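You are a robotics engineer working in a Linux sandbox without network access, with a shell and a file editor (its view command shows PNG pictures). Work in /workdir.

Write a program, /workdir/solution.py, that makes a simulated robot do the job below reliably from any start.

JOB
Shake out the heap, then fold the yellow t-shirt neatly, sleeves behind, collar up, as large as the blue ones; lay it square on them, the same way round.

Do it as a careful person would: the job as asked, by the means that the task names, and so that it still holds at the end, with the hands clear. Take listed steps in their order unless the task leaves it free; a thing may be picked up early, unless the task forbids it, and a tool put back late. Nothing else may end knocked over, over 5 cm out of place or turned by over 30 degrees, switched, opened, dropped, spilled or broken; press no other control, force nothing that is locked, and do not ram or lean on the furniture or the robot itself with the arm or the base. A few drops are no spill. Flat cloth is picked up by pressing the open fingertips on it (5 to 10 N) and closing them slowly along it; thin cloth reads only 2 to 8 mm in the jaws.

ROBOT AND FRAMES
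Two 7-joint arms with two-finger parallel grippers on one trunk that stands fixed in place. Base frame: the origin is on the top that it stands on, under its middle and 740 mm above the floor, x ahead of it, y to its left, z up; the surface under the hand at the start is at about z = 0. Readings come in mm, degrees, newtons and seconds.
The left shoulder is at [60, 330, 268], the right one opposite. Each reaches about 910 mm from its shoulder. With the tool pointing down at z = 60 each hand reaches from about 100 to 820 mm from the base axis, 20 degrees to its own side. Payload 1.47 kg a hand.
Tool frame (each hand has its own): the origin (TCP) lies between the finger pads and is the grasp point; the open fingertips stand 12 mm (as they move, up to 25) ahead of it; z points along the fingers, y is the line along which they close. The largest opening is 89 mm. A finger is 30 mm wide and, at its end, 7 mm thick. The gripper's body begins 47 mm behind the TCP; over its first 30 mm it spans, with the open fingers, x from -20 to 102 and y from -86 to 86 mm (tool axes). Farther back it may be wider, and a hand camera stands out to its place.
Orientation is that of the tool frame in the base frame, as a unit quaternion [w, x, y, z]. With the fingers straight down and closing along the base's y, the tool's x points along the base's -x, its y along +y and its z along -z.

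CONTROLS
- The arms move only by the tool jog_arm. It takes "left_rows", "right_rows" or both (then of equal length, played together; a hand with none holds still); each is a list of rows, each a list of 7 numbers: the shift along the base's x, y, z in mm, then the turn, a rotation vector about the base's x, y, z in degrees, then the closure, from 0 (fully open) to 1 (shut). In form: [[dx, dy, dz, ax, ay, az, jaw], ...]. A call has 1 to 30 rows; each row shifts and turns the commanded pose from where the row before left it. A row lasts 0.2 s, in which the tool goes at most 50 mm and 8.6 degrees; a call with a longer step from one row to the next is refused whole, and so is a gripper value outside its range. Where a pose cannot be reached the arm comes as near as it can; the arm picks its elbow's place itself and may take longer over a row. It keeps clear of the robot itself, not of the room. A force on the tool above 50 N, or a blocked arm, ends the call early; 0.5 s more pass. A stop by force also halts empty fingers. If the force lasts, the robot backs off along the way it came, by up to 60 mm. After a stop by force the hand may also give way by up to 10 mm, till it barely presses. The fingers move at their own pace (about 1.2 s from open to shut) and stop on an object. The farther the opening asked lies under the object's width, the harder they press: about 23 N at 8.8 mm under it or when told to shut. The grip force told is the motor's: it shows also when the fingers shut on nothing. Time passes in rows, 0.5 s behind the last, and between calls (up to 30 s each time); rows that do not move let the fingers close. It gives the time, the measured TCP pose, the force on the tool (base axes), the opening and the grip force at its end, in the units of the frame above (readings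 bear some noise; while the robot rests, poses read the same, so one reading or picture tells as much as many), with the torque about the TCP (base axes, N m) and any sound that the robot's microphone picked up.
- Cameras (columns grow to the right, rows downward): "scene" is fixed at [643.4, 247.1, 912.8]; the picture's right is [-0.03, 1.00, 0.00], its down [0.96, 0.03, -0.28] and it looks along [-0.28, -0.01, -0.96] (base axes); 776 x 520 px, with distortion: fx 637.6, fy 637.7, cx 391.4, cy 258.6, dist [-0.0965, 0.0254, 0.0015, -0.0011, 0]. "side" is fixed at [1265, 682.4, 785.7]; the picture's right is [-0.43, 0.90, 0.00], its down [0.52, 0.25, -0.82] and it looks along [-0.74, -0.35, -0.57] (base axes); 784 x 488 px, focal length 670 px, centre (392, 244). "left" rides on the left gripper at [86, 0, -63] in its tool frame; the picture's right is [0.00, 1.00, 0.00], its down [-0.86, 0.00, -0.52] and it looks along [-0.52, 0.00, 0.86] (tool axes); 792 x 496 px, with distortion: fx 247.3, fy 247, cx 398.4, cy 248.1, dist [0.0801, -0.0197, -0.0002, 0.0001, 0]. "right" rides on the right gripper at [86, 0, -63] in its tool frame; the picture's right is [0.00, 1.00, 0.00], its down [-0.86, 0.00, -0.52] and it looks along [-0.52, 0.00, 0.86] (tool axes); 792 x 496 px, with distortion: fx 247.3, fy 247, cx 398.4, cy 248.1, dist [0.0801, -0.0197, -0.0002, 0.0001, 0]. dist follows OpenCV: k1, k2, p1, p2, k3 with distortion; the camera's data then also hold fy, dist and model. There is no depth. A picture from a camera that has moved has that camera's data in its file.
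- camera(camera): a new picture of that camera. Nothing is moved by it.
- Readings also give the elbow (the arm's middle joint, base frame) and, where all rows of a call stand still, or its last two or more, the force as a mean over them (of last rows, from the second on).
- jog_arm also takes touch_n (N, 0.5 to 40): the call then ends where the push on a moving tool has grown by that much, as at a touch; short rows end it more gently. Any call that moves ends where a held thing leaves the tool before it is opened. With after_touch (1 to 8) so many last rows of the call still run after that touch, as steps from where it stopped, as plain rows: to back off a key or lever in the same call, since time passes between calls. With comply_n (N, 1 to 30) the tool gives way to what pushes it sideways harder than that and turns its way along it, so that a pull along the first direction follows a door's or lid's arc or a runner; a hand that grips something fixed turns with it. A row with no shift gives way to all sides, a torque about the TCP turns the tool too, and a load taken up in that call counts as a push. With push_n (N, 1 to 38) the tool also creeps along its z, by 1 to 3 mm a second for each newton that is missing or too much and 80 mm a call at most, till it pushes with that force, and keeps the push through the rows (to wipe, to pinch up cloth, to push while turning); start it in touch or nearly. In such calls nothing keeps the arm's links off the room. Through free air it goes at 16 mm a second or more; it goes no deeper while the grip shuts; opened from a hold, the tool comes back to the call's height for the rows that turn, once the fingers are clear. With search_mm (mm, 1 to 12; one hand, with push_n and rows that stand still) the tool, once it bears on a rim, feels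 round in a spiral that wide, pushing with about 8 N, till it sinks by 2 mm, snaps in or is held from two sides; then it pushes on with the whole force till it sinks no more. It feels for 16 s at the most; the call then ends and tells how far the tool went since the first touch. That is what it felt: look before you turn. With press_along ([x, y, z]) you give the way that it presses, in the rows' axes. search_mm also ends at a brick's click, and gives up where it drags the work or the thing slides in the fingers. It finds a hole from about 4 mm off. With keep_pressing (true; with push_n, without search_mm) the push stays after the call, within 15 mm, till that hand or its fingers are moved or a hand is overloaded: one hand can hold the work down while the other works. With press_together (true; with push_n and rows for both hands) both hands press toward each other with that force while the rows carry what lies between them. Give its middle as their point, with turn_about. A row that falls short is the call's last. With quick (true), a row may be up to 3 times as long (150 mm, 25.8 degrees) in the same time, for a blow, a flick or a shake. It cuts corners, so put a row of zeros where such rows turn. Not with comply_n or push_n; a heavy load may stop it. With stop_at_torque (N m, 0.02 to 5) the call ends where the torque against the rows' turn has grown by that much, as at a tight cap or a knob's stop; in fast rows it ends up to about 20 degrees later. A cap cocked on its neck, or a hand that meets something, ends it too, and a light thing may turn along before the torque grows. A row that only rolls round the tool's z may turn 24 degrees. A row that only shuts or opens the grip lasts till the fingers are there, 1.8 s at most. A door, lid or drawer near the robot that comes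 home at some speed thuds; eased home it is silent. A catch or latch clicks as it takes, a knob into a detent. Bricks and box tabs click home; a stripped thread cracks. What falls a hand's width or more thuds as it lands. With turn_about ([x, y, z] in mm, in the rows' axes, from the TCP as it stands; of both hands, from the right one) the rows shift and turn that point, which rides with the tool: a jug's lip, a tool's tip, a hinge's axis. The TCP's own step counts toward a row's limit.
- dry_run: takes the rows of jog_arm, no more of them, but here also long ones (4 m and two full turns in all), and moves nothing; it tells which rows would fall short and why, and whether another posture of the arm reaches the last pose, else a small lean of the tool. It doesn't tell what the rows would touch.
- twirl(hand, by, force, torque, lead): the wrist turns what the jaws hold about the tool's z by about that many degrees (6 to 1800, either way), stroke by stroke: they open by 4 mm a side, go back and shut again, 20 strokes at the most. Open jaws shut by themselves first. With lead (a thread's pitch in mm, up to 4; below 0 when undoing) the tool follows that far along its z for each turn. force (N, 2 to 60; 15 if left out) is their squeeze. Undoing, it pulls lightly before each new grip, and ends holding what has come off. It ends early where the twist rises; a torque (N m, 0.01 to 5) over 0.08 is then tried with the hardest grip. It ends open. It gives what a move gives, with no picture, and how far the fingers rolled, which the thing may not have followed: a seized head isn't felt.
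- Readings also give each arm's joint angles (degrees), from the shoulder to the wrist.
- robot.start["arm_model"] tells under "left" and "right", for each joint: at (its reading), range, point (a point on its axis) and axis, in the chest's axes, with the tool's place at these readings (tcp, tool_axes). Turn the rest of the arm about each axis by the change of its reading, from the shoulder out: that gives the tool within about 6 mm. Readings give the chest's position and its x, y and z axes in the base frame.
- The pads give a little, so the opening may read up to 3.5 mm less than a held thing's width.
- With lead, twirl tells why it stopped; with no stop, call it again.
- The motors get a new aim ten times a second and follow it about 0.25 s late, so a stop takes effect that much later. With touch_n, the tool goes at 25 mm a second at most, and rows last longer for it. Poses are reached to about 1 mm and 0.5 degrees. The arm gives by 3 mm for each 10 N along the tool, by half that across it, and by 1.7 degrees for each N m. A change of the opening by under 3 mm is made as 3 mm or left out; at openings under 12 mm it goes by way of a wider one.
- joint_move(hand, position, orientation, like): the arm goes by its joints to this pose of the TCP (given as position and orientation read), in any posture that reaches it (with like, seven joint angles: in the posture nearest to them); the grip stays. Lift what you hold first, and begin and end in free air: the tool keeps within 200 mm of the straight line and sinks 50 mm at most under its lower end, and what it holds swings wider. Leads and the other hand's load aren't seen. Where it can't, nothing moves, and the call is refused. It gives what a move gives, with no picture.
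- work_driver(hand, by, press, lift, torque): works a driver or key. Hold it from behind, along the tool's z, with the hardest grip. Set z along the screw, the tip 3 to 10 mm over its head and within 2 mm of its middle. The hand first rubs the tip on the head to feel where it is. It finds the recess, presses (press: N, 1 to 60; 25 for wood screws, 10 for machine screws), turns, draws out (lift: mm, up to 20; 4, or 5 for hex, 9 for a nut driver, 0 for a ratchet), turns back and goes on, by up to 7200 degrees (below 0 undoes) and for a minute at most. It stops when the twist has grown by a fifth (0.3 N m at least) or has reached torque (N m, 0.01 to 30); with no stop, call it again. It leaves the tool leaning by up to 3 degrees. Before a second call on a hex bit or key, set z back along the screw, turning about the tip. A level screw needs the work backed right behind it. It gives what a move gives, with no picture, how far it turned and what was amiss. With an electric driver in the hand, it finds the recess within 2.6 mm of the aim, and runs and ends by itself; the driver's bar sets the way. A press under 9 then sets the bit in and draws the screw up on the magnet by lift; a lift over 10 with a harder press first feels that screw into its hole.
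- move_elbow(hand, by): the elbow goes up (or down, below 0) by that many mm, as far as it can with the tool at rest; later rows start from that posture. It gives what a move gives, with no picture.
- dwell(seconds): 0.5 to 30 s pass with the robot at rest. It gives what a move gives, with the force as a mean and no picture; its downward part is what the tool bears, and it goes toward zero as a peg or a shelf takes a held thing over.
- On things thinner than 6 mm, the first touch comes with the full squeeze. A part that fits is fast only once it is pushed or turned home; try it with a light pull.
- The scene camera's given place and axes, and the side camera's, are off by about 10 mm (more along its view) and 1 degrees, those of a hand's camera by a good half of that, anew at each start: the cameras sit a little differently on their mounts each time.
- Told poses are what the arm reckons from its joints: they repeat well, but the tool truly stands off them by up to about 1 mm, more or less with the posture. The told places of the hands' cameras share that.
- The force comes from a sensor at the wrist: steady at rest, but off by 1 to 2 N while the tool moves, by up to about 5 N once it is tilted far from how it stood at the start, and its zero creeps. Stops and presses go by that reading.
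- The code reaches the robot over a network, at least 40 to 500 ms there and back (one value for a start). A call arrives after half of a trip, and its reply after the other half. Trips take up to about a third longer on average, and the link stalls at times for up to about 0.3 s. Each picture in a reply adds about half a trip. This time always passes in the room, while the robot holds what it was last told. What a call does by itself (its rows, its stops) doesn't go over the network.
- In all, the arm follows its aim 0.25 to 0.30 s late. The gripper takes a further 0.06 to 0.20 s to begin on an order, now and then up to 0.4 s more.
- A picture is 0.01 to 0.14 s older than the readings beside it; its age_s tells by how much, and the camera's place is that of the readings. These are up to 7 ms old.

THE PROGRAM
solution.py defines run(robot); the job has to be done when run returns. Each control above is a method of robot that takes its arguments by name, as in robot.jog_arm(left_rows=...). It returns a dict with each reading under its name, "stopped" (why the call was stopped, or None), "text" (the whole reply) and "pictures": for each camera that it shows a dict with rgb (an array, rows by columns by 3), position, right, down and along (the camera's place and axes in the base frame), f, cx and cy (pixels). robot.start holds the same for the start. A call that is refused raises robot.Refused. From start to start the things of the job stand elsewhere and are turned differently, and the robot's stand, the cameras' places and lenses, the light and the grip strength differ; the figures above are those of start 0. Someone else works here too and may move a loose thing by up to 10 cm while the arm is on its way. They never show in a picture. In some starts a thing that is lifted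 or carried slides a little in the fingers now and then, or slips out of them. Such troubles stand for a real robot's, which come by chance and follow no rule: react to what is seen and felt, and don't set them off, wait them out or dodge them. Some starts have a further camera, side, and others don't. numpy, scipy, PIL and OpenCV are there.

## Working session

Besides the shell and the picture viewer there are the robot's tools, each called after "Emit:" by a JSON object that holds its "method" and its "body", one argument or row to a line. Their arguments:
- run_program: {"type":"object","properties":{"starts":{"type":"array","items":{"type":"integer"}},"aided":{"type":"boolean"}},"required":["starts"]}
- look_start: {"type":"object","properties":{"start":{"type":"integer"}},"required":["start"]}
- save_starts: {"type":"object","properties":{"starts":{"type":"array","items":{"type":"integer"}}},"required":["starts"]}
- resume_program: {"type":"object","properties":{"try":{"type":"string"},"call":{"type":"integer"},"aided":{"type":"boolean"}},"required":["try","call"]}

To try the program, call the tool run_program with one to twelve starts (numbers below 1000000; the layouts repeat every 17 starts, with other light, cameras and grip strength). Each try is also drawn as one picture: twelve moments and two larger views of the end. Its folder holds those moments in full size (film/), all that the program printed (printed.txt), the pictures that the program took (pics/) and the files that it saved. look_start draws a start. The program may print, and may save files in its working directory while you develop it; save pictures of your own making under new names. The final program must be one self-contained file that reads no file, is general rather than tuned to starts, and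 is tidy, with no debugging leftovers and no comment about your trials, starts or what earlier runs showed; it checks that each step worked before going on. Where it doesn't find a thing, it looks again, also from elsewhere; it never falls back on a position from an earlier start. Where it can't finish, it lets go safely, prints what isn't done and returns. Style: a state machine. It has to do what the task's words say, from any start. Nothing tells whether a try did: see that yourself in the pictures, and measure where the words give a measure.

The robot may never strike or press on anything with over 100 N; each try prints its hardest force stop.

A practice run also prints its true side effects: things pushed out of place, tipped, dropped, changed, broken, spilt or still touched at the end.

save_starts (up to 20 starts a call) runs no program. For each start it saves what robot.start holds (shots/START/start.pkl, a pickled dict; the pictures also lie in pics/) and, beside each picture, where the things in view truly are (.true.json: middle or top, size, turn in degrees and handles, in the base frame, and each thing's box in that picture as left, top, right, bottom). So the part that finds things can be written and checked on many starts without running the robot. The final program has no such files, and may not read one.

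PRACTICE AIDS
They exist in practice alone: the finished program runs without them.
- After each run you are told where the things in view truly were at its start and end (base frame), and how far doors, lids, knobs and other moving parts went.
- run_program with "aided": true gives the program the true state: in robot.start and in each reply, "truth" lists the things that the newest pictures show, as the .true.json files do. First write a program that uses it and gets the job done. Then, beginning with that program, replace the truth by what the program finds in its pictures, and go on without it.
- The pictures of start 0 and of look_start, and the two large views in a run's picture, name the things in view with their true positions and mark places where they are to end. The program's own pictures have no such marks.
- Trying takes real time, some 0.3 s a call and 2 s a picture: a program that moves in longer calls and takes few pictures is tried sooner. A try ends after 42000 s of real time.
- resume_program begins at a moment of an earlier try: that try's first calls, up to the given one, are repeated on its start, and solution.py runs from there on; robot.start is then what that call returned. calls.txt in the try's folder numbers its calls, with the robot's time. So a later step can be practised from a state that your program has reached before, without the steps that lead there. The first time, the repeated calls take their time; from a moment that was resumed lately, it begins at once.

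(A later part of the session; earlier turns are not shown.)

```bash
cd /workdir; cat dev/ed.py; cp -r src /workdir/data/src_007; python - <<'E'
import sys; sys.path.insert(0,'dev')
from ed import edit
edit('src/c_body.py',
("WIDEST = 89.0\n",'''WIDEST = 89.0
CAMERA_PLACE = np.array([86.0, 0.0, -63.0 - TIP])
CAMERA_AXES = np.array([[0, 1, 0], [-0.857, 0, -0.515], [-0.515, 0, 0.857]])
# The outline of an open finger as its hand's camera sees it, from the middle of its pad.
FINGER_OUTLINE = np.array([(-14.8, 0.4, -18), (-14.8, 0.4, 12), (14.8, 0.4, 12), (14.8, 8.3, 12), (14.8, 8.5, -4)])


def camera_shift(view, opening):
    """How far a hand's camera sits off its told place, in its own axes, by where the dark fingers show."""
    corners = FINGER_OUTLINE + [0, opening / 2, -TIP]
    points = np.concatenate([np.linspace(a, b, 8)[1:-1] for a, b in zip(corners, corners[1:])])
    along = np.repeat(np.diff(corners, axis=0), 6, 0)
    local = (np.r_[points, points * [1, -1, 1]] - CAMERA_PLACE) @ CAMERA_AXES.T
    outward = unit(np.cross(np.r_[along, -along * [1, -1, 1]] @ CAMERA_AXES.T, local))
    shade, shift = np.log(view.rgb.mean(2, dtype=np.float32) + 10), np.zeros(3)
    for step, reach in ((2.5, 2.5), (0.8, 1.0), (0.25, 0.6)):
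        shifts = shift + step * np.array(list(itertools.product(range(-7, 8), repeat=3)))
        smooth = cv2.GaussianBlur(shade, (0, 0), reach)
        beside, on = (cv2.remap(smooth, view.pixels(local - shifts[:, None] + d * outward), None, cv2.INTER_LINEAR)
                      for d in (reach, -reach))
        contrast = np.tanh(beside - on).mean(1)
        shift = shifts[contrast.argmax()]
    return shift * (contrast.max() > 0.3)
'''),
("""        self.opening = {hand: WIDEST for hand in HANDS}
""","""        self.opening = {hand: WIDEST for hand in HANDS}
        self.camera_shifts = {hand: camera_shift(View(robot.start["pictures"][hand]), robot.start[hand + "_width"])
                              for hand in HANDS}
"""),
("""        return View(self.robot.camera(camera=camera)["pictures"][camera])
""","""        view = View(self.robot.camera(camera=camera)["pictures"][camera])
        view.position += self.camera_shifts.get(camera, np.zeros(3)) @ view.axes
        return view
"""))
edit('src/d_sight.py',
("""CAMERA_PLACE = np.array([86.0, 0.0, -63.0 - TIP])
CAMERA_AXES = np.array([[0, 1, 0], [-0.857, 0, -0.515], [-0.515, 0, 0.857]])
""",""))
E
cat dev/mock0.py | head -80; cat dev/mock.py | head -150
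```

```text
def edit(f,*pairs):
    s=open('/workdir/'+f).read()
    for a,b in pairs:
        assert s.count(a)==1,(f,a,s.count(a)); s=s.replace(a,b)
    open('/workdir/'+f,'w').write(s)
"""kinematics-only stand-in for the robot: catches exceptions"""
import sys; sys.path.insert(0,'/workdir/dev')
from lib import *
class Refused(Exception): pass
class Kin:
    Refused=Refused
    def __init__(s,i):
        s.start=start(i); s.arms=arms_of(s.start); s.q={h:np.radians(s.start[h+'_joint angles']) for h in HANDS}; s.w={h:88.8 for h in HANDS}; s.t=0
        a,e,w=ROOMS[i%17]; s.room=Room(a,e,w); s.pl=Planner(s.arms,s.room); s.minc=999; s.i=i
        th={}
        for f in glob.glob(f'/workdir/shots/{i}/pics/*.true.json'):
            for t in json.load(open(f))['things']: th[(t['name'],t['centre'][2])]=t
        s.truth=s.start['truth']=sorted(th.values(),key=lambda t:(t['name'][0]!='y',-t['centre'][2]))
    def reply(s,stopped=None):
        r=dict(stopped=stopped,text='',time=round(s.t,1),truth=s.truth)
        for h in HANDS:
            p,R=s.arms[h].pose(s.q[h][None]); x,y,z,w=Rotation.from_matrix(R[0]).as_quat()
            r.update({h+'_position':p[0].tolist(),h+'_orientation':[w,x,y,z],h+'_joint angles':np.degrees(s.q[h]).tolist(),h+'_width':max(s.w[h],4),h+'_force':[0,0,0],h+'_gripper_force':0})
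        return r
    def check(s,what):
        c=min(s.pl.clearance(h,s.q[h][None],s.arms[other(h)].spheres(s.q[other(h)][None])[0])[0] for h in HANDS)
        if c<10 and c<s.minc-3: print('   MOCK clearance',round(c),what,{h:(round(s.room.gaps(s.arms[h].spheres(s.q[h][None])[0])[4:].min()),int(s.room.gaps(s.arms[h].spheres(s.q[h][None])[0])[4:].argmin()+4),round(s.pl.clearance(h,s.q[h][None])[0]),s.arms[h].pose(s.q[h][None])[0][0].round().tolist()) for h in HANDS})
        s.minc=c if c<10 else 999
    def jog_arm(s,left_rows=None,right_rows=None,quick=False,**k):
        rows={h:np.array(r) for h,r in(('left',left_rows),('right',right_rows)) if r is not None}
        cmd={h:[a[0] for a in s.arms[h].pose(s.q[h][None])] for h in rows}; n=len(next(iter(rows.values())))
        assert n<=30 and not(quick and 'push_n' in k)
        for j in range(n):
            for h,r in rows.items():
                assert norm(r[j,:3])<=50*(1+2*quick) and norm(r[j,3:6])<=8.6*(1+2*quick) and 0<=r[j,6]<=1,r[j]
                cmd[h]=[cmd[h][0]+r[j,:3],spin(np.radians(r[j,3:6]))@cmd[h][1]]
                q,m=s.arms[h].follow(s.q[h][None],*cmd[h],4); s.q[h]=q[0]; s.w[h]=89*(1-r[j,6])
                if m[0]>10: print('   MOCK miss',h,m)
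            s.check('jog')
        s.t+=n*.2+.5; return s.reply()
    def joint_move(s,hand,position,orientation,like):
        a=s.q[hand]; b=np.radians(like)
        for t in np.linspace(0,1,12): s.q[hand]=a+t*(b-a); s.check('jm')
        s.t+=1.5+np.abs(b-a).max()*1.5; return s.reply()
    def dwell(s,seconds): s.t+=seconds; return s.reply()
    def camera(s,camera):
        p=dict(s.start['pictures'][camera])
        if camera in HANDS:
            P,R=[a[0] for a in s.arms[camera].pose(s.q[camera][None])]; ax=CAMERA_AXES@R.T
            p.update(position=P+R@CAMERA_PLACE,right=ax[0],down=ax[1],along=ax[2])
        v=View(p); im=np.zeros_like(p['rgb']); im[:]=(130,120,100)
        cv2.fillPoly(im,[v.project(np.array(s.truth[0]['corners'])*[1,1,0]).astype('i4')],(150,120,40)); p['rgb']=im
        return dict(stopped=None,text='',pictures={camera:p},truth=s.truth)
"""stand-in robot with the local cloth and drawn pictures"""
import sys; sys.path.insert(0,'/workdir/dev')
import acts,draw,gen,cloth,os
from lib import *
from mock0 import Kin,Refused
from spots import true_pile
def band():
    out=[]
    for front in(0,1):
        im=np.ones((500,560),'u1')
        for s in(1,-1): cv2.polylines(im,[(np.array(cloth.neckline(front))*[s,1]+[280,10]).round().astype('i4')],False,0,1)
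        out.append(1-.25*(cv2.distanceTransform(im,cv2.DIST_L2,5)<14))
    return np.concatenate(out).astype('f4')
BAND=band()
class Mock(Kin):
    def __init__(s,i,seed=0,state='heap',slip=0.):
        super().__init__(i); s.rng=r=np.random.default_rng(seed+i); s.pile=s.room.pile=true_pile(i); s.slip=slip
        s.c=gen.Cloth(16.5,int(r.integers(20)),ell=r.uniform(11,15),mu=r.uniform(.4,.6),mug=.45,th=2.6,soft=.1); acts.heap(s.c,r)
        y=[t for t in s.truth if 'yellow' in t['name']]; at=np.array(y[0]['centre'])*[1,1,0]
        s.c.set(s.c.x[:,:3]-np.r_[s.c.x[:,:2].mean(0),0]+at); s.c.boxes([(s.pile.origin,np.array([s.pile.side,s.pile.up,UP]),[*(s.pile.size/2-12),29],12)])
        s.err={k:(r.normal(size=3)*(6 if k=='scene' else 3.3),spin(r.normal(size=3)*np.radians(.6 if k=='scene' else .33))) for k in('scene',*HANDS)}
        s.held={}; s.lag={}; s.awake=False; s.sq={h:0. for h in HANDS}
    def tip(s,h): return [a[0] for a in s.arms[h].pose(s.q[h][None])]
    def reply(s,stopped=None):
        r=super().reply(stopped); r['truth']=[]
        for h in HANDS:
            p,R=s.tip(h); r[h+'_position']=(p-TIP*R[:,2]).tolist(); r[h+'_width']=max(s.w[h],3.5*(h in s.c.pins))
        return r
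    def step(s,T):
        s.t+=T
        if not s.c.pins and s.c.speed<3 and not s.awake: return
        s.awake=False
        for _ in range(max(int(round(T/.05)),1)):
            for h in s.c.pins:
                p,R=s.tip(h); a=s.lag[h]; a[0]+=(p-a[0])*.38; a[1]+=(a[0]-a[1])*.38; a[2]=spin(.25*turn_between(a[2],R))@a[2]
                s.sq[h]+=(np.clip(1-s.w[h]/s.held[h],0,1)-s.sq[h])*.4
            s.c.advance(.05,{h:(s.lag[h][1],s.lag[h][2],s.sq[h]) for h in s.c.pins})
    def jog_arm(s,left_rows=None,right_rows=None,quick=False,push_n=None,touch_n=None,**k):
        rows={h:np.array(r) for h,r in(('left',left_rows),('right',right_rows)) if r is not None}; n=len(next(iter(rows.values())))
        assert n<=30 and not(quick and push_n); cmd={h:s.tip(h) for h in rows}; stop=None
        def go(h):
            q,m=s.arms[h].follow(s.q[h][None],*cmd[h],4); s.q[h]=q[0]
            if m[0]>10: print('   MOCK miss',h,m)
        if push_n:
            for h in rows:
                p,R=cmd[h]; g=41.*(s.pile.outside(p)<0); z=s.c.layers(p)[0]; p[2]=g+max((z[0]-g)*.45 if len(z) else 0,3); go(h)
                s.c.grab(h,p.copy(),R,s.w[h]); s.held[h]=s.w[h]; s.lag[h]=[p.copy(),p.copy(),R]; s.sq[h]=0.
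        for j in range(n):
            parts=4 if touch_n else 1
            for _ in range(parts):
                for h,r in rows.items():
                    assert norm(r[j,:3])<=50*(1+2*quick) and norm(r[j,3:6])<=8.6*(1+2*quick) and 0<=r[j,6]<=1,r[j]
                    p,R=cmd[h]; R2=spin(np.radians(r[j,3:6])/parts)@R; cmd[h]=[p+r[j,:3]/parts+TIP*(R2-R)[:,2],R2]; go(h); w=89*(1-r[j,6])
                    if h in s.c.pins and (w>s.w[h]+1 and w>20 or cmd[h][0][2]>60 and s.rng.random()<s.slip):
                        s.c.drop(h); s.awake=True
                        if w<5: stop='the held thing left the tool'
                    s.w[h]=w
                s.check('jog'); s.step(.1 if touch_n else .2)
                if touch_n and len(s.c.pins)==2:
                    u=unit(cmd['left'][0]-cmd['right'][0])
                    if acts.tension(s.c,'right')@u-acts.tension(s.c,'left')@u>1.1: stop='touch'
                if stop: break
            if stop: break
        s.step(.5); return s.reply(stop)
    def joint_move(s,hand,position,orientation,like):
        assert not s.c.pins; r=super().joint_move(hand,position,orientation,like); s.c.settle(1.); s.c.speed=0; return r
    def camera(s,camera):
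        p=dict(s.start['pictures'][camera]); p.pop('dist',None); p.pop('fy',None)
        if camera in HANDS:
            P,R=s.tip(camera); ax=CAMERA_AXES@R.T; p.update(position=P+R@CAMERA_PLACE,right=ax[0],down=ax[1],along=ax[2])
        v=View(p); eye=v.position+s.err[camera][0]; H,W=p['rgb'].shape[:2]; u,w=np.meshgrid(np.arange(W),np.arange(H))
        ray=(np.stack([(u-p['cx'])/p['f'],(w-p['cy'])/p['f'],1+0*u],-1)@v.axes@s.err[camera][1]).astype('f4'); ok=ray[...,2]<-.02
        hit=lambda z:eye+ray*((z-eye[2])/np.minimum(ray[...,2:],-.02)); g=hit(0.)
        im=np.where((ok&(s.room.on_table(g)>0))[...,None],[130,120,100],[110,110,110]).astype('f4'); zp=np.full((H,W),-1.)
        for z in(2,14,26,38):
            q=hit(z); m=ok&(s.pile.outside(q)<0); zp[m]=z; im[m]=np.array([70,95,135])*(.8 if z<38 else 1)
        loc=s.pile.local(q)-[0,s.pile.size[1]/2-4]; im[m&(np.abs(norm(loc)-58)<7)]*=.8
        x=s.c.x[:,:3]; pr=eye[:2]+(x[:,:2]-eye[:2])*eye[2]/np.maximum(eye[2]-x[:,2:],20); o=pr.min(0)-10; size=min(int((pr.max(0)-o).max()/2)+10,700)
        z,a,b,_=draw.geometry(s.c,s.c.x,o,2.,size,eye,0.); n=np.abs(b[...,2])/(norm(b[...,:3])+1e-6)
        lum=(.55+.45*n)*cv2.remap(BAND,np.stack([a[...,0]+280,a[...,1]+10+500*(a[...,3]>1.5)],-1).astype('f4'),None,cv2.INTER_LINEAR)
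        m=((g[...,:2]-o)/2).astype('f4'); zc=cv2.remap(z,m,None,cv2.INTER_NEAREST,borderValue=-1); lum=cv2.remap(lum.astype('f4'),m,None,cv2.INTER_LINEAR); m=ok&(zc>0)&(zc>zp-3)
        im[m]=lum[m][:,None]*[150,122,32]; p['rgb']=np.clip(im+s.rng.normal(size=im.shape),0,255).astype('u1'); s.t+=.2
        return dict(stopped=None,text='',pictures={camera:p},truth=[])
if __name__=='__main__':
    import hooks
    for a in sys.argv[1:]:
        i,seed=(list(map(int,a.split(':')))+[0])[:2]; d=f'/tmp/mock/{i}'; os.system(f'rm -rf {d}; mkdir -p {d}'); os.chdir(d); print('=== MOCK',a); t=time.time()
        m=Mock(i,seed,slip=float(os.environ.get('SLIP',0))); hooks.QUIET=True; hooks.run(m); loc=m.pile.local(m.c.x[:,:3].astype(float))
        print('=== END',a,'extent',loc.min(0),loc.max(0),'sim %.0f s, real %.0f s'%(m.t,time.time()-t),flush=True)
```

```bash
cd /workdir; python dev/ms.py 3 640 '011*/c*.jpg' '011*/p0[1-4]*.jpg' '010*/p*side*'
```

```text
(no output)
```

View /tmp/m.jpg

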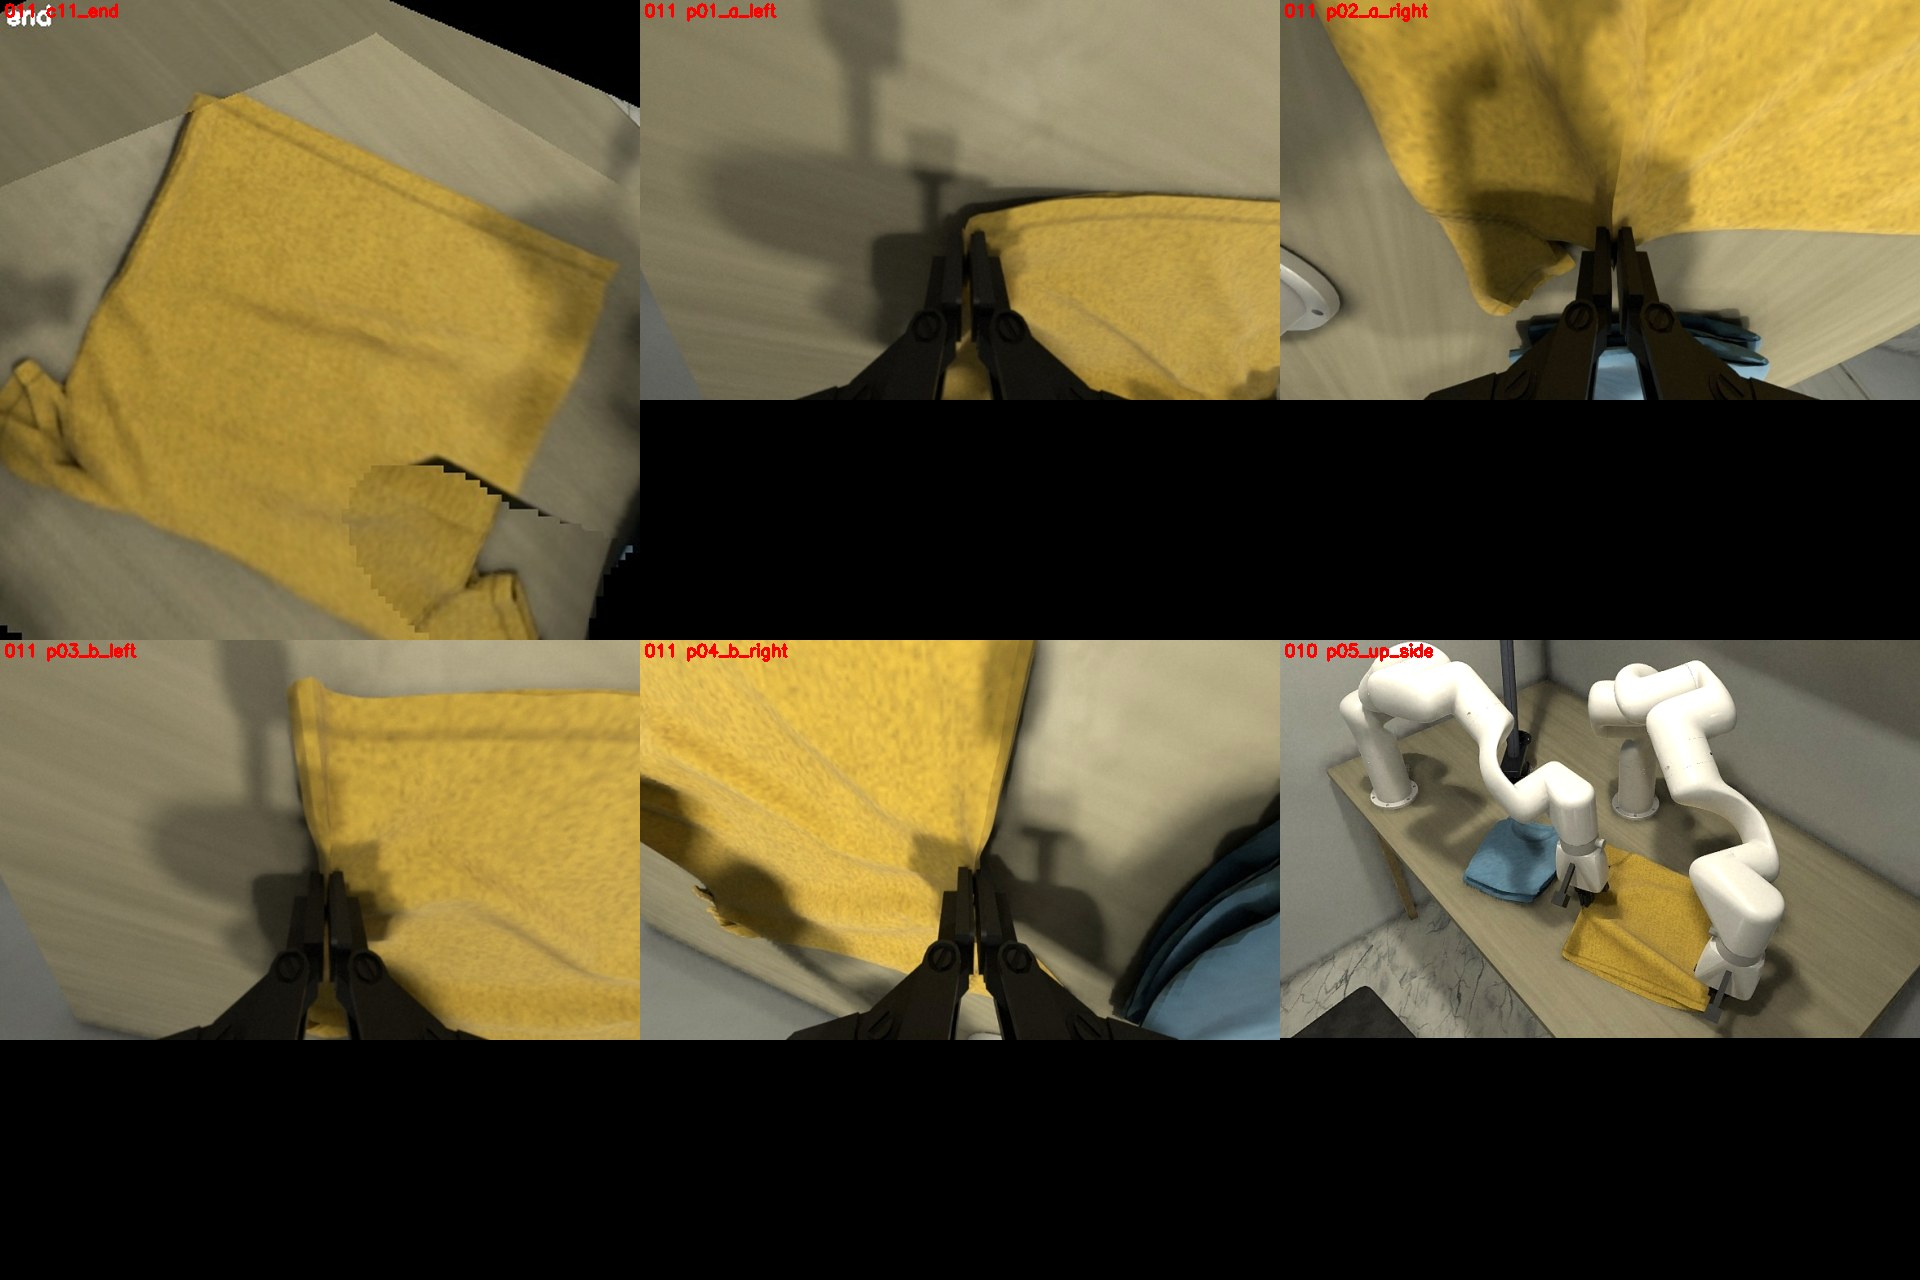

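```bash
cd /workdir; python - <<'E'
import sys; sys.path.insert(0,'dev')
from ed import edit
s=open('src/e_moves.py').read()
a=s.index('class Grip:'); b=s.index('def lean_apart')
s=s[:a]+'''class Grip:
    """A grasp of an edge with all its layers: one finger stands on the cloth and stays there,
    the other is set down beside the cloth and sweeps the edge against the first."""

    def __init__(self, edge, outward, depth=DEPTH, play=15.0):
        self.outward, self.opening, self.play = unit(at_height(outward, 0)), 2 * depth + 12, play
        self.middle = edge - depth * self.outward
        self.held = self.middle - 0.4 * self.opening * self.outward

    def yaws(self, base):
        """The tool's yaws that close the jaws across the edge, the easier first. A tool that has to lean
        far must close across its lean instead, so that both fingers touch."""
        radial = bearing(self.held - base)
        turn = wrap(2 * (bearing(self.outward) + 90 - radial)) / 2
        allowed = np.interp(easy_lean(self.middle - base), [3, 15, 35], [90, 45, 12])
        if allowed < 90:
            return [radial + np.clip(turn, -allowed, allowed)]
        return [radial + turn, radial + turn - np.copysign(180, turn)]

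    def keys(self, yaw, base):
        pitch = min(22 + easy_lean(self.middle - base), STEEPEST)
        lean = -6 * (self.outward @ heading(yaw + 90)) * heading(yaw + 90)
        return [Key(self.middle + UP * HOVER, yaw, 12, pitch + 10, self.play + 10, lean),
                Key(self.middle, yaw, 0, pitch, self.play, lean)]


'''+s[b:]
a=s.index('    def pinch(self'); b=s.index('    def stretch(')
s=s[:a]+'''    def pinch(self, grips, courses):
        """Come down to the courses' second key, press lightly and shut the jaws."""
        down, openings = poses(courses, 1), {hand: grip.opening for hand, grip in grips.items()}
        near = {hand: (place + (8 + np.abs(frame[2, :2]) @ [15, openings[hand] / 2 + 4]) * UP, frame)
                for hand, (place, frame) in down.items()}
        above = {hand: (place + 25 * UP, frame) for hand, (place, frame) in near.items()}
        Rows(self.body, courses).to(above, 150, openings, 3).to(near, 125).play()
        inward = {hand: frame[:, 1] * (frame[:, 1] @ (grips[hand].held - grips[hand].middle)) * [1, 1, 0]
                  for hand, (_, frame) in down.items()}
        Rows(self.body, courses).rest(3).by(inward, opening=0.0).play(push_n=PINCH_FORCE, press_along=[0, 0, -1])
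        self.check_hold(courses)

'''+s[b:]
s=s.replace("PINCH_FORCE, TAUT = 7.0, 3.5","PINCH_FORCE, TAUT = 4.0, 3.5\nDEPTH = 11.0                # how far inside an edge the middle of the jaws is set")
open('src/e_moves.py','w').write(s)
edit('src/g_eyes.py',
('''    def check_unmoved(self, hands, outline, height):
        """Make sure from above the grips that the cloth still lies as it was seen."""
        for hand in hands:
            chart = Chart(self.handler.body.pose(hand)[0], 130, [self.handler.view(hand)], self.room, height)
            depth = outline.inside(chart.cells)
            telling = (chart.source >= 0) & (np.abs(depth) > 20)
            if (telling & ((chart.merged(yellowness) > 0) != (depth > 0))).sum() * chart.step ** 2 > 1500:
                raise Trouble("the shirt has been moved")
''','''    def aim(self, hand, point, outline, height):
        """How far the cloth lies off its outline round a point, as the hand sees it from just above."""
        chart = Chart(point, 85, [self.handler.view(hand)], self.room, height, step=1.5)
        near = (chart.source >= 0) & (np.abs(outline.inside(chart.cells)) < 32)
        cells, signs = chart.cells[near][::2], np.sign(chart.merged(yellowness)[near][::2])
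        weights = np.exp(-(norm((cells - point)[:, :2]) / 60) ** 2)
        line = np.arange(-18, 19, 1.5)
        shifts = np.stack(np.meshgrid(line, line, [0.0]), -1).reshape(-1, 3)
        wrong = np.clip(0.5 - signs * outline.inside(cells - shifts[:, None]) / 4, 0, 1) @ weights / (weights.sum() + 1)
        best = (wrong + norm(shifts) / 1500).argmin()
        if wrong[best] > 0.16:
            raise Trouble("the shirt has been moved")
        return shifts[best]
'''))
E
cat >> dev/lab.py <<'E'

class X(Lab):
    """experiments with the real handler"""
    def __init__(s,robot,n,pile):
        super().__init__(robot,n); s.room.pile=Box([pile[0],pile[1],0],pile[2],(210,233),41.); s.eyes=Eyes(s.handler); s.outline=None
        s.cam='side' if 'side' in s.robot.start['pictures'] else 'scene'
    def see(s,tag,points,height=4,frame=None,half=330,lines=()):
        s.outline,s.views=s.eyes.shirt(points,height); c=Chart(s.outline.centre,half,s.views,s.room,height,step=half/330); s.k+=1
        im=chart_picture(c,s.outline); cv2.putText(im,tag,(4,16),0,.55,(255,255,255),2); cv2.imwrite(f'c{s.k:02d}_{tag}.jpg',im)
        pickle.dump((s.outline,s.views),open(f'see_{tag}.pkl','wb')); print('  SEE',tag,'area',s.outline.area,s.robot.yellow and {k:s.robot.yellow.get(k) for k in('size','top_z','lies_open','own_corners','neck')},flush=True)
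    def take(s,grips,courses,height=4):
        s.handler.approach(courses)
        for h,c in courses.items():
            if s.outline is not None:
                d=s.eyes.aim(h,grips[h].middle,s.outline,height); print('  AIM',h,d); c.positions=c.positions+d
        s.handler.pinch(grips,courses); s.grip('shut')
    def side(s,tag): s.snap(tag,[s.cam])
def describe(courses):
    for h,c in courses.items():
        print('  COURSE',h,'strain %.1f'%c.strain)
        for p,f in zip(c.positions,c.frames): print('      ',p.round(),'yaw %.0f lean %.0f toward %.0f'%(bearing(f[:,0]),np.degrees(np.arccos(-f[2,2])),bearing(f[:,2])))
E
cat > /tmp/t1.py <<'E'
import sys; sys.path.insert(0,'/workdir/dev')
from lib import *
from spots import *
k,h,C,S,size=setup(1)
order=np.argsort(S.folding)
seen=[]
for i in order[:400]:
    f=S.frames[i]
    if all(norm(f.origin-g.origin)+4*abs(wrap(f.angle-g.angle))>120 for g in seen): seen.append(f); print(f.origin,f.angle,S.folding[i])
F1=Frame([628,334,0],157.7)
grips={'left':Grip(F1.at([158,0]),-F1.up),'right':Grip(F1.at([-158,0]),-F1.up)}
for s in(1,-1):
  for c,spot,paths in S.layings(grips,HOLDS['HH'],lambda side:S.folding+100*(side!=s))[:3]:
    co=h.plan(S.lay_keys(grips,spot,paths)); print(s,round(c,1),spot.origin,spot.angle,paths['left'][0],co and [x.strain for x in co.values()])
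E
python /tmp/t1.py
```

```text
[241.8 340.8   0. ] 348.0 0.0
[284.3 383.3   0. ] 324.0 18.21595998065258
[220.6 319.6   0. ] 12.0 21.799164170975235
[305.5 446.9   0. ] 300.0 23.50960004258786
[602.5 149.9   0. ] 120.0 23.992332925067007
[432.7 192.3   0. ] 60.0 27.150164661870402
[178.2 404.5   0. ] 0.0 27.30565044857619
[411.5 213.5   0. ] 84.0 30.280924305721687
[666.1 298.4   0. ] 180.0 30.402316704444
[666.1 383.3   0. ] 192.0 30.424019120463033
[644.9 149.9   0. ] 144.0 31.061438431879292
[369.1 256.    0. ] 48.0 31.160447916747994
[284.3 468.1   0. ] 336.0 31.8327883731282
[517.6 192.3   0. ] 72.0 31.878771792104434
[390.3 446.9   0. ] 288.0 32.39204616550023
[454.  298.4   0. ] 72.0 32.63331045698958
[305.5 277.2   0. ] 0.0 33.10703724050852
[326.7 340.8   0. ] 36.0 33.99319841520088
[347.9 531.7   0. ] 324.0 34.46191483040744
[538.8  86.3   0. ] 108.0 34.75982866460964
[284.3 595.4   0. ] 288.0 35.12288451145565
[496.4 213.5   0. ] 96.0 35.15549630571101
[496.4 256.    0. ] 48.0 35.378061535284616
[326.7 213.5   0. ] 72.0 35.41999692093499
[644.9 192.3   0. ] 168.0 35.43219680403146
[644.9 574.2   0. ] 240.0 35.7096128097875
1 48.1 [241.8 340.8   0. ] 348.0 [726.8  73.2 474.6] None
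1 49.1 [241.8 340.8   0. ] 0.0 [771.8 179.8 474.6] None
1 54.0 [623.7 128.7   0. ] 120.0 [498.1 668.2 414. ] None
-1 5.6 [241.8 340.8   0. ] 348.0 [793.7 388.1 474.6] [np.float64(2.378219677619032), np.float64(0.0)]
-1 9.8 [241.8 340.8   0. ] 0.0 [771.8 501.8 474.6] [np.float64(0.6788675017505822), np.float64(0.18758407319539083)]
-1 11.0 [241.8 383.3   0. ] 348.0 [793.7 430.5 414. ] [np.float64(0.0), np.float64(0.7299942678101142)]
```

```bash
cd /workdir; cat >> dev/lab.py <<'E'
def hh_lay(L,frame,spot,shake=False,tension=3.):
    h=L.handler; S=Spots.__new__(Spots); S.handler=h
    sides=dict(zip(HANDS,(1,-1) if frame.side[1]>0 else (-1,1)))
    grips={k:Grip(frame.at([sides[k]*158,0])+3*UP,-frame.up) for k in HANDS}
    shares=np.array([1,.7,.35,0]); paths={}
    for k in HANDS:
        o=(1 if (spot.side[1]>0)==(k=='left') else -1)*168; paths[k]=spot.at(np.c_[o+0*shares,25+shares*520])+(shares*450+12)[:,None]*UP
    c=h.plan(S.lay_keys(grips,spot,paths)); describe(c); L.take(grips,c)
    L.rows().by(25*UP,130).along(c,[2],300).along(c,[3,4],420).play(); L.grip('top')
    h.stretch(c,5); L.grip('stretched'); L.side('hang')
    L.rows().along(c,[5],240).along(c,[6],300).play(); L.grip('mid'); L.side('mid')
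    L.rows().along(c,[7,8],300).play(); L.grip('down'); L.side('down'); L.snap('down')
    h.let_go(c)
def fold(L,grips,targets,tag,keys=None,height=5,speed=170):
    h=L.handler; p=h.plan_any([o for _,o in h.hands_for(list(zip(grips,targets)))],keys or fold_keys); g,c=p; describe(c); L.take(g,c,height)
    n=len(next(iter(c.values())).positions)
    L.rows(c).along(c,range(2,5),speed).play(); L.side(tag+'_mid')
    L.rows(c).along(c,range(5,n-2),speed).play(); L.grip('over'); L.snap(tag+'_over',[*c,L.cam]); h.let_go(c)
def mirror(frame,grip,axis,line,z):
    p=frame.local(grip.held); p[axis]=2*line-p[axis]; return frame.at(p)+z*UP
E
cat > q/20.py <<'E'
L=X(robot,1,(287,59,164)); L.see('start',F1.at(pattern())[pattern()[:,1]<330])
F=fit_pattern(L.outline,pattern()[pattern()[:,1]<230],[F1]); print(F.origin,F.angle)
spot=Frame([245,345,0],350); hh_lay(L,F,spot); L.see('laid',spot.at(pattern()))
sp=Spread(L.outline,L.views,1); F=sp.frame; print('SPREAD',F.origin,F.angle,sp.flaws,sp.face,getattr(sp,'contrast',None))
for side in(1,-1):
    ups,outs=side_profile(L.outline,F,side); print('profile',outs[::2]); k=(outs-500*((ups<290)|(ups>400))).argmax()
    g=[Grip(F.at([side*outs[1],16])+3*UP,side*F.side),Grip(F.at([side*(outs[k]-3),ups[k]])+3*UP,side*F.side)]
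    fold(L,g,[mirror(F,x,0,side*107,16) for x in g],'s%d'%side); L.see('side%d'%side,F.at(pattern()),6); print('profile',side_profile(L.outline,F,side)[1][::2])
g=[Grip(F.at([x,200+L.outline.extent(F.at((x,200)),F.up)])+6*UP,F.up,14) for x in(88,-88)]
fold(L,g,[mirror(F,x,1,236,26) for x in g],'half',height=8,speed=200); L.see('half',ring(F.at([0,117]),190),12,half=220); b=L.outline.box(); print('BOX',b.origin,b.angle,b.size); L.side('end')
E
cat > /tmp/dry.py <<'E'
"""dry run of the next lab file on the local cloth"""
import sys,os; sys.path.insert(0,'/workdir/dev')
import lab,mock,lib
from lib import *
os.makedirs('/tmp/dry',exist_ok=True); os.chdir('/tmp/dry'); os.system('rm -f *')
m=mock.Mock(1); print([a for a in dir(m.c) if not a.startswith('_')])
E
python /tmp/dry.py; sed -n 1,200p dev/cloth.py | grep -n "def \|^class "; grep -n "def \|^class " dev/gen.py dev/acts.py
```

```text
['E', 'acc', 'advance', 'at', 'bi', 'bk', 'bk1', 'box', 'boxes', 'cand', 'cd', 'cell', 'ci', 'cnt', 'cross', 'damp', 'drop', 'dt', 'ed', 'ei', 'ell', 'flat', 'ghost', 'grab', 'h', 'head', 'hold', 'icm', 'layers', 'marks', 'mu', 'mug', 'n', 'nb', 'nbox', 'nbroad', 'nbs', 'nc', 'ncand', 'nxt', 'out', 'p', 'pin', 'pins', 'push', 'pv', 'rest', 'seed', 'set', 'set_ell', 'settle', 'side', 'soft', 'speed', 'start', 'tg', 'th', 'tick', 'tmp', 'tri', 'uv', 'uv4', 'v', 'visc', 'vn', 'w', 'w0', 'weights', 'x', 'x0']
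9:def neckline(front,n=40):
11:def resample(P,h):
14:def outline(front,h):
21:def make_mesh(h,seed=0):
45:def bend(x:'V',acc:'V',bi:'I',bk:'V',nb:'i',n:'i'):
61:def normals(x:'V',tri:'I',nt:'i',vn:'V',n:'i'):
77:def broad(x:'V',n:'i',tri:'I',nt:'i',head:'I',nxt:'I',cell:'I',cand:'I',start:'I',old:'I',oldstart:'I',tmp:'I',cnt:'I',r:'f',lo:'f',inv:'f'):
138:def narrow(x:'V',w:'F',n:'i',tri:'I',nt:'i',tg:'V',cand:'I',start:'I',ci:'I',cd:'V',r:'f',ghost:'I'):
dev/gen.py:5:def make(mi,rng):
dev/gen.py:8:class Seen:
dev/gen.py:9:    def __init__(s,c):
dev/gen.py:14:    def inward(s,p): return un(s.pts[nrm(s.pts-p)<60].mean(0)-p+1e-6)
dev/gen.py:15:    def tip(s,d): p=s.rim[(s.rim@d).argmax()]; return p+22*s.inward(p)
dev/gen.py:17:def choose(s,rng,last):
dev/gen.py:31:def fold(c,rng):
dev/gen.py:35:def run(seed,until):
dev/gen.py:49:            def spy(h,a):
dev/gen.py:53:def load(pattern='g*'):
dev/acts.py:6:def down(closing): y=hd(closing); return np.stack([np.cross(y,-UPv),y,-UPv],1)
dev/acts.py:7:def tension(c,name):
dev/acts.py:11:class Hands:
dev/acts.py:13:    def __init__(s,c,points,closings,opening=42.,depth=60):
dev/acts.py:20:    def tick(s):
dev/acts.py:23:    def to(s,p,speed=300,T=None,a=None,sq=None):
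dev/acts.py:31:    def by(s,d,speed=300,**k): return s.to(s.p+d,speed,**k)
dev/acts.py:32:    def rest(s,T): return s.to(s.p,T=T)
dev/acts.py:33:    def stretch(s,most=560,limit=.55):
dev/acts.py:37:    def release(s,settle=1.,sq=.4):
dev/acts.py:41:def pick(c,points,closings,rng,sign=1,shake='jerk',top=None,spy=None,speed=350,ahead=None):
dev/acts.py:59:def heap(c,rng):
dev/acts.py:63:def magic(c,names):
dev/acts.py:68:def mask_of(c,step=4.,half=400):
dev/acts.py:70:def area(c): return (mask_of(c)[1]>0).sum()*16.
```

```bash
cd /workdir; grep -n -A8 "def flat\|def grab\|def layers" dev/cloth.py | cut -c1-260; cat > /tmp/dry.py <<'E'
"""dry run of a lab file on the local cloth:  dry.py FILE [start]"""
import sys,os; sys.path.insert(0,'/workdir/dev')
import lab,mock,lib,aid
from lib import *
src=open(sys.argv[1]).read()
os.makedirs('/tmp/dry',exist_ok=True); os.chdir('/tmp/dry'); os.system('rm -f *')
m=mock.Mock(int(sys.argv[2]) if sys.argv[2:] else 1); F=lab.F1
m.c.flat(); x=m.c.x[:,:3].astype(float); uv=x[:,:2]-[x[:,0].mean(),x[:,1].min()]; m.c.set(F.at(uv)+x[:,2:]*UP); m.c.settle(.5)
m.err={k:(m.err[k][0]*(k=='scene'),m.err[k][1]) for k in m.err}; lib.camera_shift=lambda *a:np.zeros(3)
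env=dict(vars(lab)); env['robot']=m; exec(src,env)
E
timeout 550 python /tmp/dry.py q/20.py | cut -c1-200 | grep -v '^[0-9]* camera'
```

```text
364:    def flat(s,origin=(0,0),angle=0,face=1):
365-        a=np.radians(angle); s.set(np.c_[((s.uv-[0,236])*[face,1])@np.array([[np.cos(a),np.sin(a)],[-np.sin(a),np.cos(a)]])+origin,s.th*(1+.55*face*s.side)])
366-    def set(s,x):
367-        s.x[:,:3]=x; s.v[:]=0; s.start[0][:]=0; s.start[1][:]=0; s.x0[:]=1e4; s.x0[0]=0; s.pins={}; s.weights(); s.speed=0.
368-    def weights(s):
369-        s.w=s.w0.copy(); s.pin=np.concatenate([np.zeros(0,int)]+[p[0] for p in s.pins.values()]).astype('i4'); s.w[s.pin]=0
370-        a,b=s.w[s.ei[:,0]],s.w[s.ei[:,1]]; s.ed[:,0]=s.rest; s.ed[:,1]=a/np.maximum(a+b,1e-6); s.ed[:,2]=b/np.maximum(a+b,1e-6); s.pv=np.zeros((len(s.pin),4),'f4')
371-    def boxes(s,boxes):
372-        """(centre, axes as rows, half sizes, radius)"""
--
375:    def layers(s,p):
376-        """triangles over a point, top first: (z, triangle, weights)"""
377-        t=s.tri[:,:3]; P=s.x[t,:2]-np.asarray(p)[:2]; c=P[:,[1,2,0],0]*P[:,[2,0,1],1]-P[:,[1,2,0],1]*P[:,[2,0,1],0]; w=c/(c.sum(1)[:,None]+1e-9)
378-        j=np.flatnonzero((w>=0).all(1)); z=(s.x[t[j],2]*w[j]).sum(1); o=np.argsort(-z); return z[o],j[o],w[j][o]
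379:    def grab(s,name,tip,R,opening=42.,depth=60.,squeeze=.35):
380-        """pin what lies between the fingers; tip is the middle between the fingertips, R the tool frame"""
381-        across=R[:,0]*[1,1,0]; across/=nrm(across); along=np.cross(across,[0,0,-1.]); got=set()
382-        for a in(-9,0,9):
383-            for b in np.array((-.27,0,.27))*opening:
384-                q=tip+a*across+b*along; z,j,w=s.layers(q)
385-                for zz,jj,ww in zip(z,j,w):
386-                    if zz>tip[2]-depth and zz<tip[2]+70: got.add(int(s.tri[jj,ww.argmax()]))
387-        for p in s.pins.values(): got-=set(p[0].tolist())
clock 06:19:19
   MOCK clearance -22 jm {'left': (-22, 13, -22, [322.0, 453.0, 351.0]), 'right': (152, 4, 152, [385.0, 68.0, 343.0])}
1 joint_move left  | think 8.5 real 0/9 t 2.8(+2.8)  l[176, 432, 136] w88.8 f0 r[385, 68, 368] w88.8 f0 dq 0
2 joint_move left  | think 0.0 real 0/9 t 4.9(+2.1)  l[350, 353, 151] w88.8 f0 r[385, 68, 368] w88.8 f0 dq 0
3 joint_move left  | think 0.0 real 0/9 t 10.5(+5.6)  l[580, 490, 355] w88.8 f0 r[385, 68, 368] w88.8 f0 dq 0
4 joint_move right  | think 0.0 real 0/9 t 13.6(+3.1)  l[580, 490, 355] w88.8 f0 r[467, 229, 503] w88.8 f0 dq 0
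  SEE start area 169604.0 {'size': None, 'top_z': 129.0, 'lies_open': 0.18, 'own_corners': [[588.0, 416.0, 2.0], [509.0, 435.0, 1.0], [551.0, 553.0, 1.0], [539.0, 365.0, 3.0]], 'neck': [462.0, 547.0, 
[630.9 333.9   0. ] 157.01587789743812
  COURSE left strain 0.2
       [683. 484. 108.] yaw 67 lean 5 toward -71
       [683. 484.   3.] yaw 68 lean 8 toward -162
       [681. 472. 139.] yaw 34 lean 25 toward -72
       [744. 435. 370.] yaw 51 lean 67 toward -33
       [808. 397. 462.] yaw 44 lean 95 toward -49
       [811. 416. 462.] yaw 44 lean 86 toward -44
       [657. 443. 327.] yaw 33 lean 77 toward -54
       [478. 475. 170.] yaw 13 lean 48 toward -84
       [299. 506.  12.] yaw 2 lean 21 toward -157
       [254. 514.  15.] yaw 9 lean 25 toward -103
       [254. 514. 117.] yaw 1 lean 38 toward -101
  COURSE right strain 0.7
       [559. 193. 108.] yaw 63 lean 15 toward 58
       [559. 193.   3.] yaw 65 lean 17 toward 86
       [571. 196. 139.] yaw 65 lean 29 toward 29
       [663. 149. 370.] yaw 32 lean 39 toward 11
       [756. 104. 462.] yaw -12 lean 56 toward 20
       [753.  85. 462.] yaw -7 lean 54 toward 15
       [599. 112. 327.] yaw 10 lean 26 toward 13
       [420. 144. 170.] yaw 8 lean 10 toward -36
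       [240. 175.  12.] yaw 10 lean 8 toward -78
       [196. 183.  15.] yaw 6 lean 5 toward -87
       [196. 183. 117.] yaw 6 lean 3 toward -97
8 joint_move left  | think 2.0 real 0/12 t 19.0(+5.4)  l[682, 486, 133] w88.8 f0 r[467, 229, 503] w88.8 f0 dq 0
9 joint_move right  | think 0.0 real 0/12 t 21.8(+2.8)  l[682, 486, 133] w88.8 f0 r[556, 187, 132] w88.8 f0 dq 0
  AIM left [-7.5  1.5  0. ]
  AIM right [0.  1.5 0. ]
12 jog_arm 4  | think 0.2 real 0/13 t 23.5(+1.7)  l[678, 486, 39] w34.0 f0 r[559, 187, 41] w34.0 f0
13 jog_arm 4 push | think 0.0 real 0/13 t 24.8(+1.3)  l[666, 491, 28] w3.5 f0 r[546, 193, 27] w3.5 f0
  GRIP shut l w3.5 g0 z3.0 f[0 0 0] r w3.5 g0 z3.0 f[0 0 0]
14 jog_arm 13  | think 0.0 real 1/14 t 27.9(+3.1)  l[784, 417, 460] w3.5 f0 r[737, 98, 476] w3.5 f0
  GRIP top l w3.5 g0 z462.0 f[0 0 0] r w3.5 g0 z462.0 f[0 0 0]
15 jog_arm 2  | think 0.0 real 0/15 t 29.2(+1.3)  l[787, 436, 460] w3.5 f0 r[733, 79, 476] w3.5 f0
  GRIP stretched l w3.5 g0 z462.0 f[0 0 0] r w3.5 g0 z462.0 f[0 0 0]Traceback (most recent call last):
  File "/tmp/dry.py", line 10, in <module>
    env=dict(vars(lab)); env['robot']=m; exec(src,env)
                                         ~~~~^^^^^^^^^
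  File "<string>", line 3, in <module>
  File "/workdir/dev/lab.py", line 119, in hh_lay
    h.stretch(c,5); L.grip('stretched'); L.side('hang')
                                         ~~~~~~^^^^^^^^
  File "/workdir/dev/lab.py", line 105, in side
    def side(s,tag): s.snap(tag,[s.cam])
                     ~~~~~~^^^^^^^^^^^^^
  File "/workdir/dev/lab.py", line 27, in snap
    v=s.view(c); s.k+=1; cv2.imwrite(f'p{s.k:02d}_{tag}_{c}.jpg',v.rgb[...,::-1],[1,93]); out.append(v)
  File "/workdir/dev/lab.py", line 20, in view
    def view(s,camera): return Handler.view(s,camera)
                               ~~~~~~~~~~~~^^^^^^^^^^
  File "/tmp/all_src.py", line 1153, in view
    view = self.body.look(camera)
  File "/tmp/all_src.py", line 531, in look
    view = View(self.robot.camera(camera=camera)["pictures"][camera])
                ~~~~~~~~~~~~~~~~~^^^^^^^^^^^^^^^
  File "/workdir/dev/aid.py", line 14, in f
    try: r=getattr(s.r,name)(**k)
           ~~~~~~~~~~~~~~~~~^^^^^
  File "/workdir/dev/mock.py", line 71, in camera
    v=View(p); eye=v.position+s.err[camera][0]; H,W=p['rgb'].shape[:2]; u,w=np.meshgrid(np.arange(W),np.arange(H))
                              ~~~~~^^^^^^^^
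KeyError: 'side'
```

```bash
cd /workdir; grep -n -i "block" runs/007_start*/printed.txt | cut -c1-330; python - <<'E'
import sys; sys.path.insert(0,'/workdir/dev')
from lib import *
for i in (0,1,2,3,9,14):
    try: R=list(recs(f'runs/007_start{i}/log.pkl'))
    except Exception as e: print(e); continue
    A=arms_of(start(i)); room=Room(*ROOMS[i]); P=Planner(A,room)
    for n,(name,k,r) in enumerate(R):
        if r.get('stopped') and 'touch_n' not in k:
            print(i,n+1,name,r['text'][:300].replace('\n',' | '))
            for h in HANDS:
                q=np.radians(r[h+'_joint angles'])[None]; c=A[h].spheres(q); g=room.gaps(c)[0]
                o=A[other(h)].spheres(np.radians(r[other(h)+'_joint angles'])[None])[0]
                print('   ',h,r[h+'_joint angles'],'room',g[4:].min().round(),g[4:].argmin()+4,'all',P.clearance(h,q,o).round(),'own',sphere_gaps(c[:,WRIST:],RADII[WRIST:],c[:,:SHOULDER+1],RADII[:SHOULDER+1]).min().round())
E
```

```text
runs/007_start1/printed.txt:350:276 jog_arm 9  | think 0.0 real 97/7583 t 616.7(+4.0) stopped in row 6 (left hand): the arm was blocked (forearm on something outside); the commanded pose is now the measured one l[284, 499, 39] w28.5 f2 r[213, 205, 77] w28.2 f1
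runs/007_start1/printed.txt:351:  the move was stopped: stopped in row 6 (left hand): the arm was blocked (forearm on something outside); the commanded pose is now the measured one
runs/007_start2/printed.txt:340:263 jog_arm 3  | think 0.0 real 9/6070 t 595.3(+3.4) stopped in row 1 (left hand): the arm was blocked (upper arm on something outside); the commanded pose is now the measured one l[114, 300, 439] w88.8 f1 r[182, -40, 233] w88.8 f0
runs/007_start2/printed.txt:341:  the move was stopped: stopped in row 1 (left hand): the arm was blocked (upper arm on something outside); the commanded pose is now the measured one
1 276 jog_arm time: 616.7 | left_position: [283.8, 499.3, 38.6] | left_orientation: [-0.108, 0.826, 0.55, -0.059] | left_force: [1.0, -0.9, 0.8] | left_ft_torque: [0.1, 0.12, -0.03] | left_width: 28.5 | left_gripper_force: 0.3 | left_joint angles: [45.2, -28.1, -80.4, 156.9, -54.3, 52.1, 78.7] | left_elbow: [5.2, 459.0, 530.9] | r
    left [45.2, -28.1, -80.4, 156.9, -54.3, 52.1, 78.7] room -9.0 11 all [-9.] own 178.0
    right [92.9, 26.0, -20.6, 111.9, 15.6, 39.9, 154.7] room 99.0 4 all [88.] own 296.0
2 126 jog_arm time: 292.2 | left_position: [170.0, -155.4, 274.8] | left_orientation: [-0.143, -0.578, 0.764, -0.248] | left_force: [0.0, -0.2, 0.2] | left_ft_torque: [0.04, 0.01, -0.02] | left_width: 0.3 | left_gripper_force: 0.0 | left_joint angles: [91.9, -16.3, -15.1, 139.2, -1.3, 23.5, -28.6] | left_elbow: [74.9, 362.8, 562
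    left [91.9, -16.3, -15.1, 139.2, -1.3, 23.5, -28.6] room 30.0 13 all [30.] own 249.0
    right [5.5, -36.8, -5.9, 142.0, -2.5, 68.5, -13.7] room 188.0 5 all [73.] own 213.0
2 263 jog_arm time: 595.3 | left_position: [113.9, 299.7, 438.9] | left_orientation: [0.255, -0.235, 0.756, -0.556] | left_force: [0.4, -0.2, 0.6] | left_ft_torque: [0.06, 0.07, -0.05] | left_width: 88.8 | left_gripper_force: 0.0 | left_joint angles: [3.3, 63.3, -144.2, 143.4, -33.1, 153.8, 14.0] | left_elbow: [304.1, 347.0, 438
    left [3.3, 63.3, -144.2, 143.4, -33.1, 153.8, 14.0] room 25.0 9 all [25.] own 59.0
    right [78.4, -31.5, -9.8, 144.6, -5.5, 66.7, -44.9] room 131.0 24 all [131.] own 199.0
9 173 jog_arm time: 423.0 | left_position: [96.7, -153.6, 480.0] | left_orientation: [0.013, -0.025, 0.848, -0.53] | left_force: [0.0, -0.1, -0.2] | left_ft_torque: [-0.05, 0.01, 0.08] | left_width: 0.0 | left_gripper_force: 22.5 | left_joint angles: [90.9, -34.2, -5.2, 140.1, -5.3, 10.1, -87.2] | left_elbow: [66.9, 451.2, 540.0
    left [90.9, -34.2, -5.2, 140.1, -5.3, 10.1, -87.2] room 15.0 13 all [15.] own 247.0
    right [-2.9, -42.0, -8.3, 103.9, -3.7, 128.2, -115.5] room 184.0 5 all [131.] own 189.0
```

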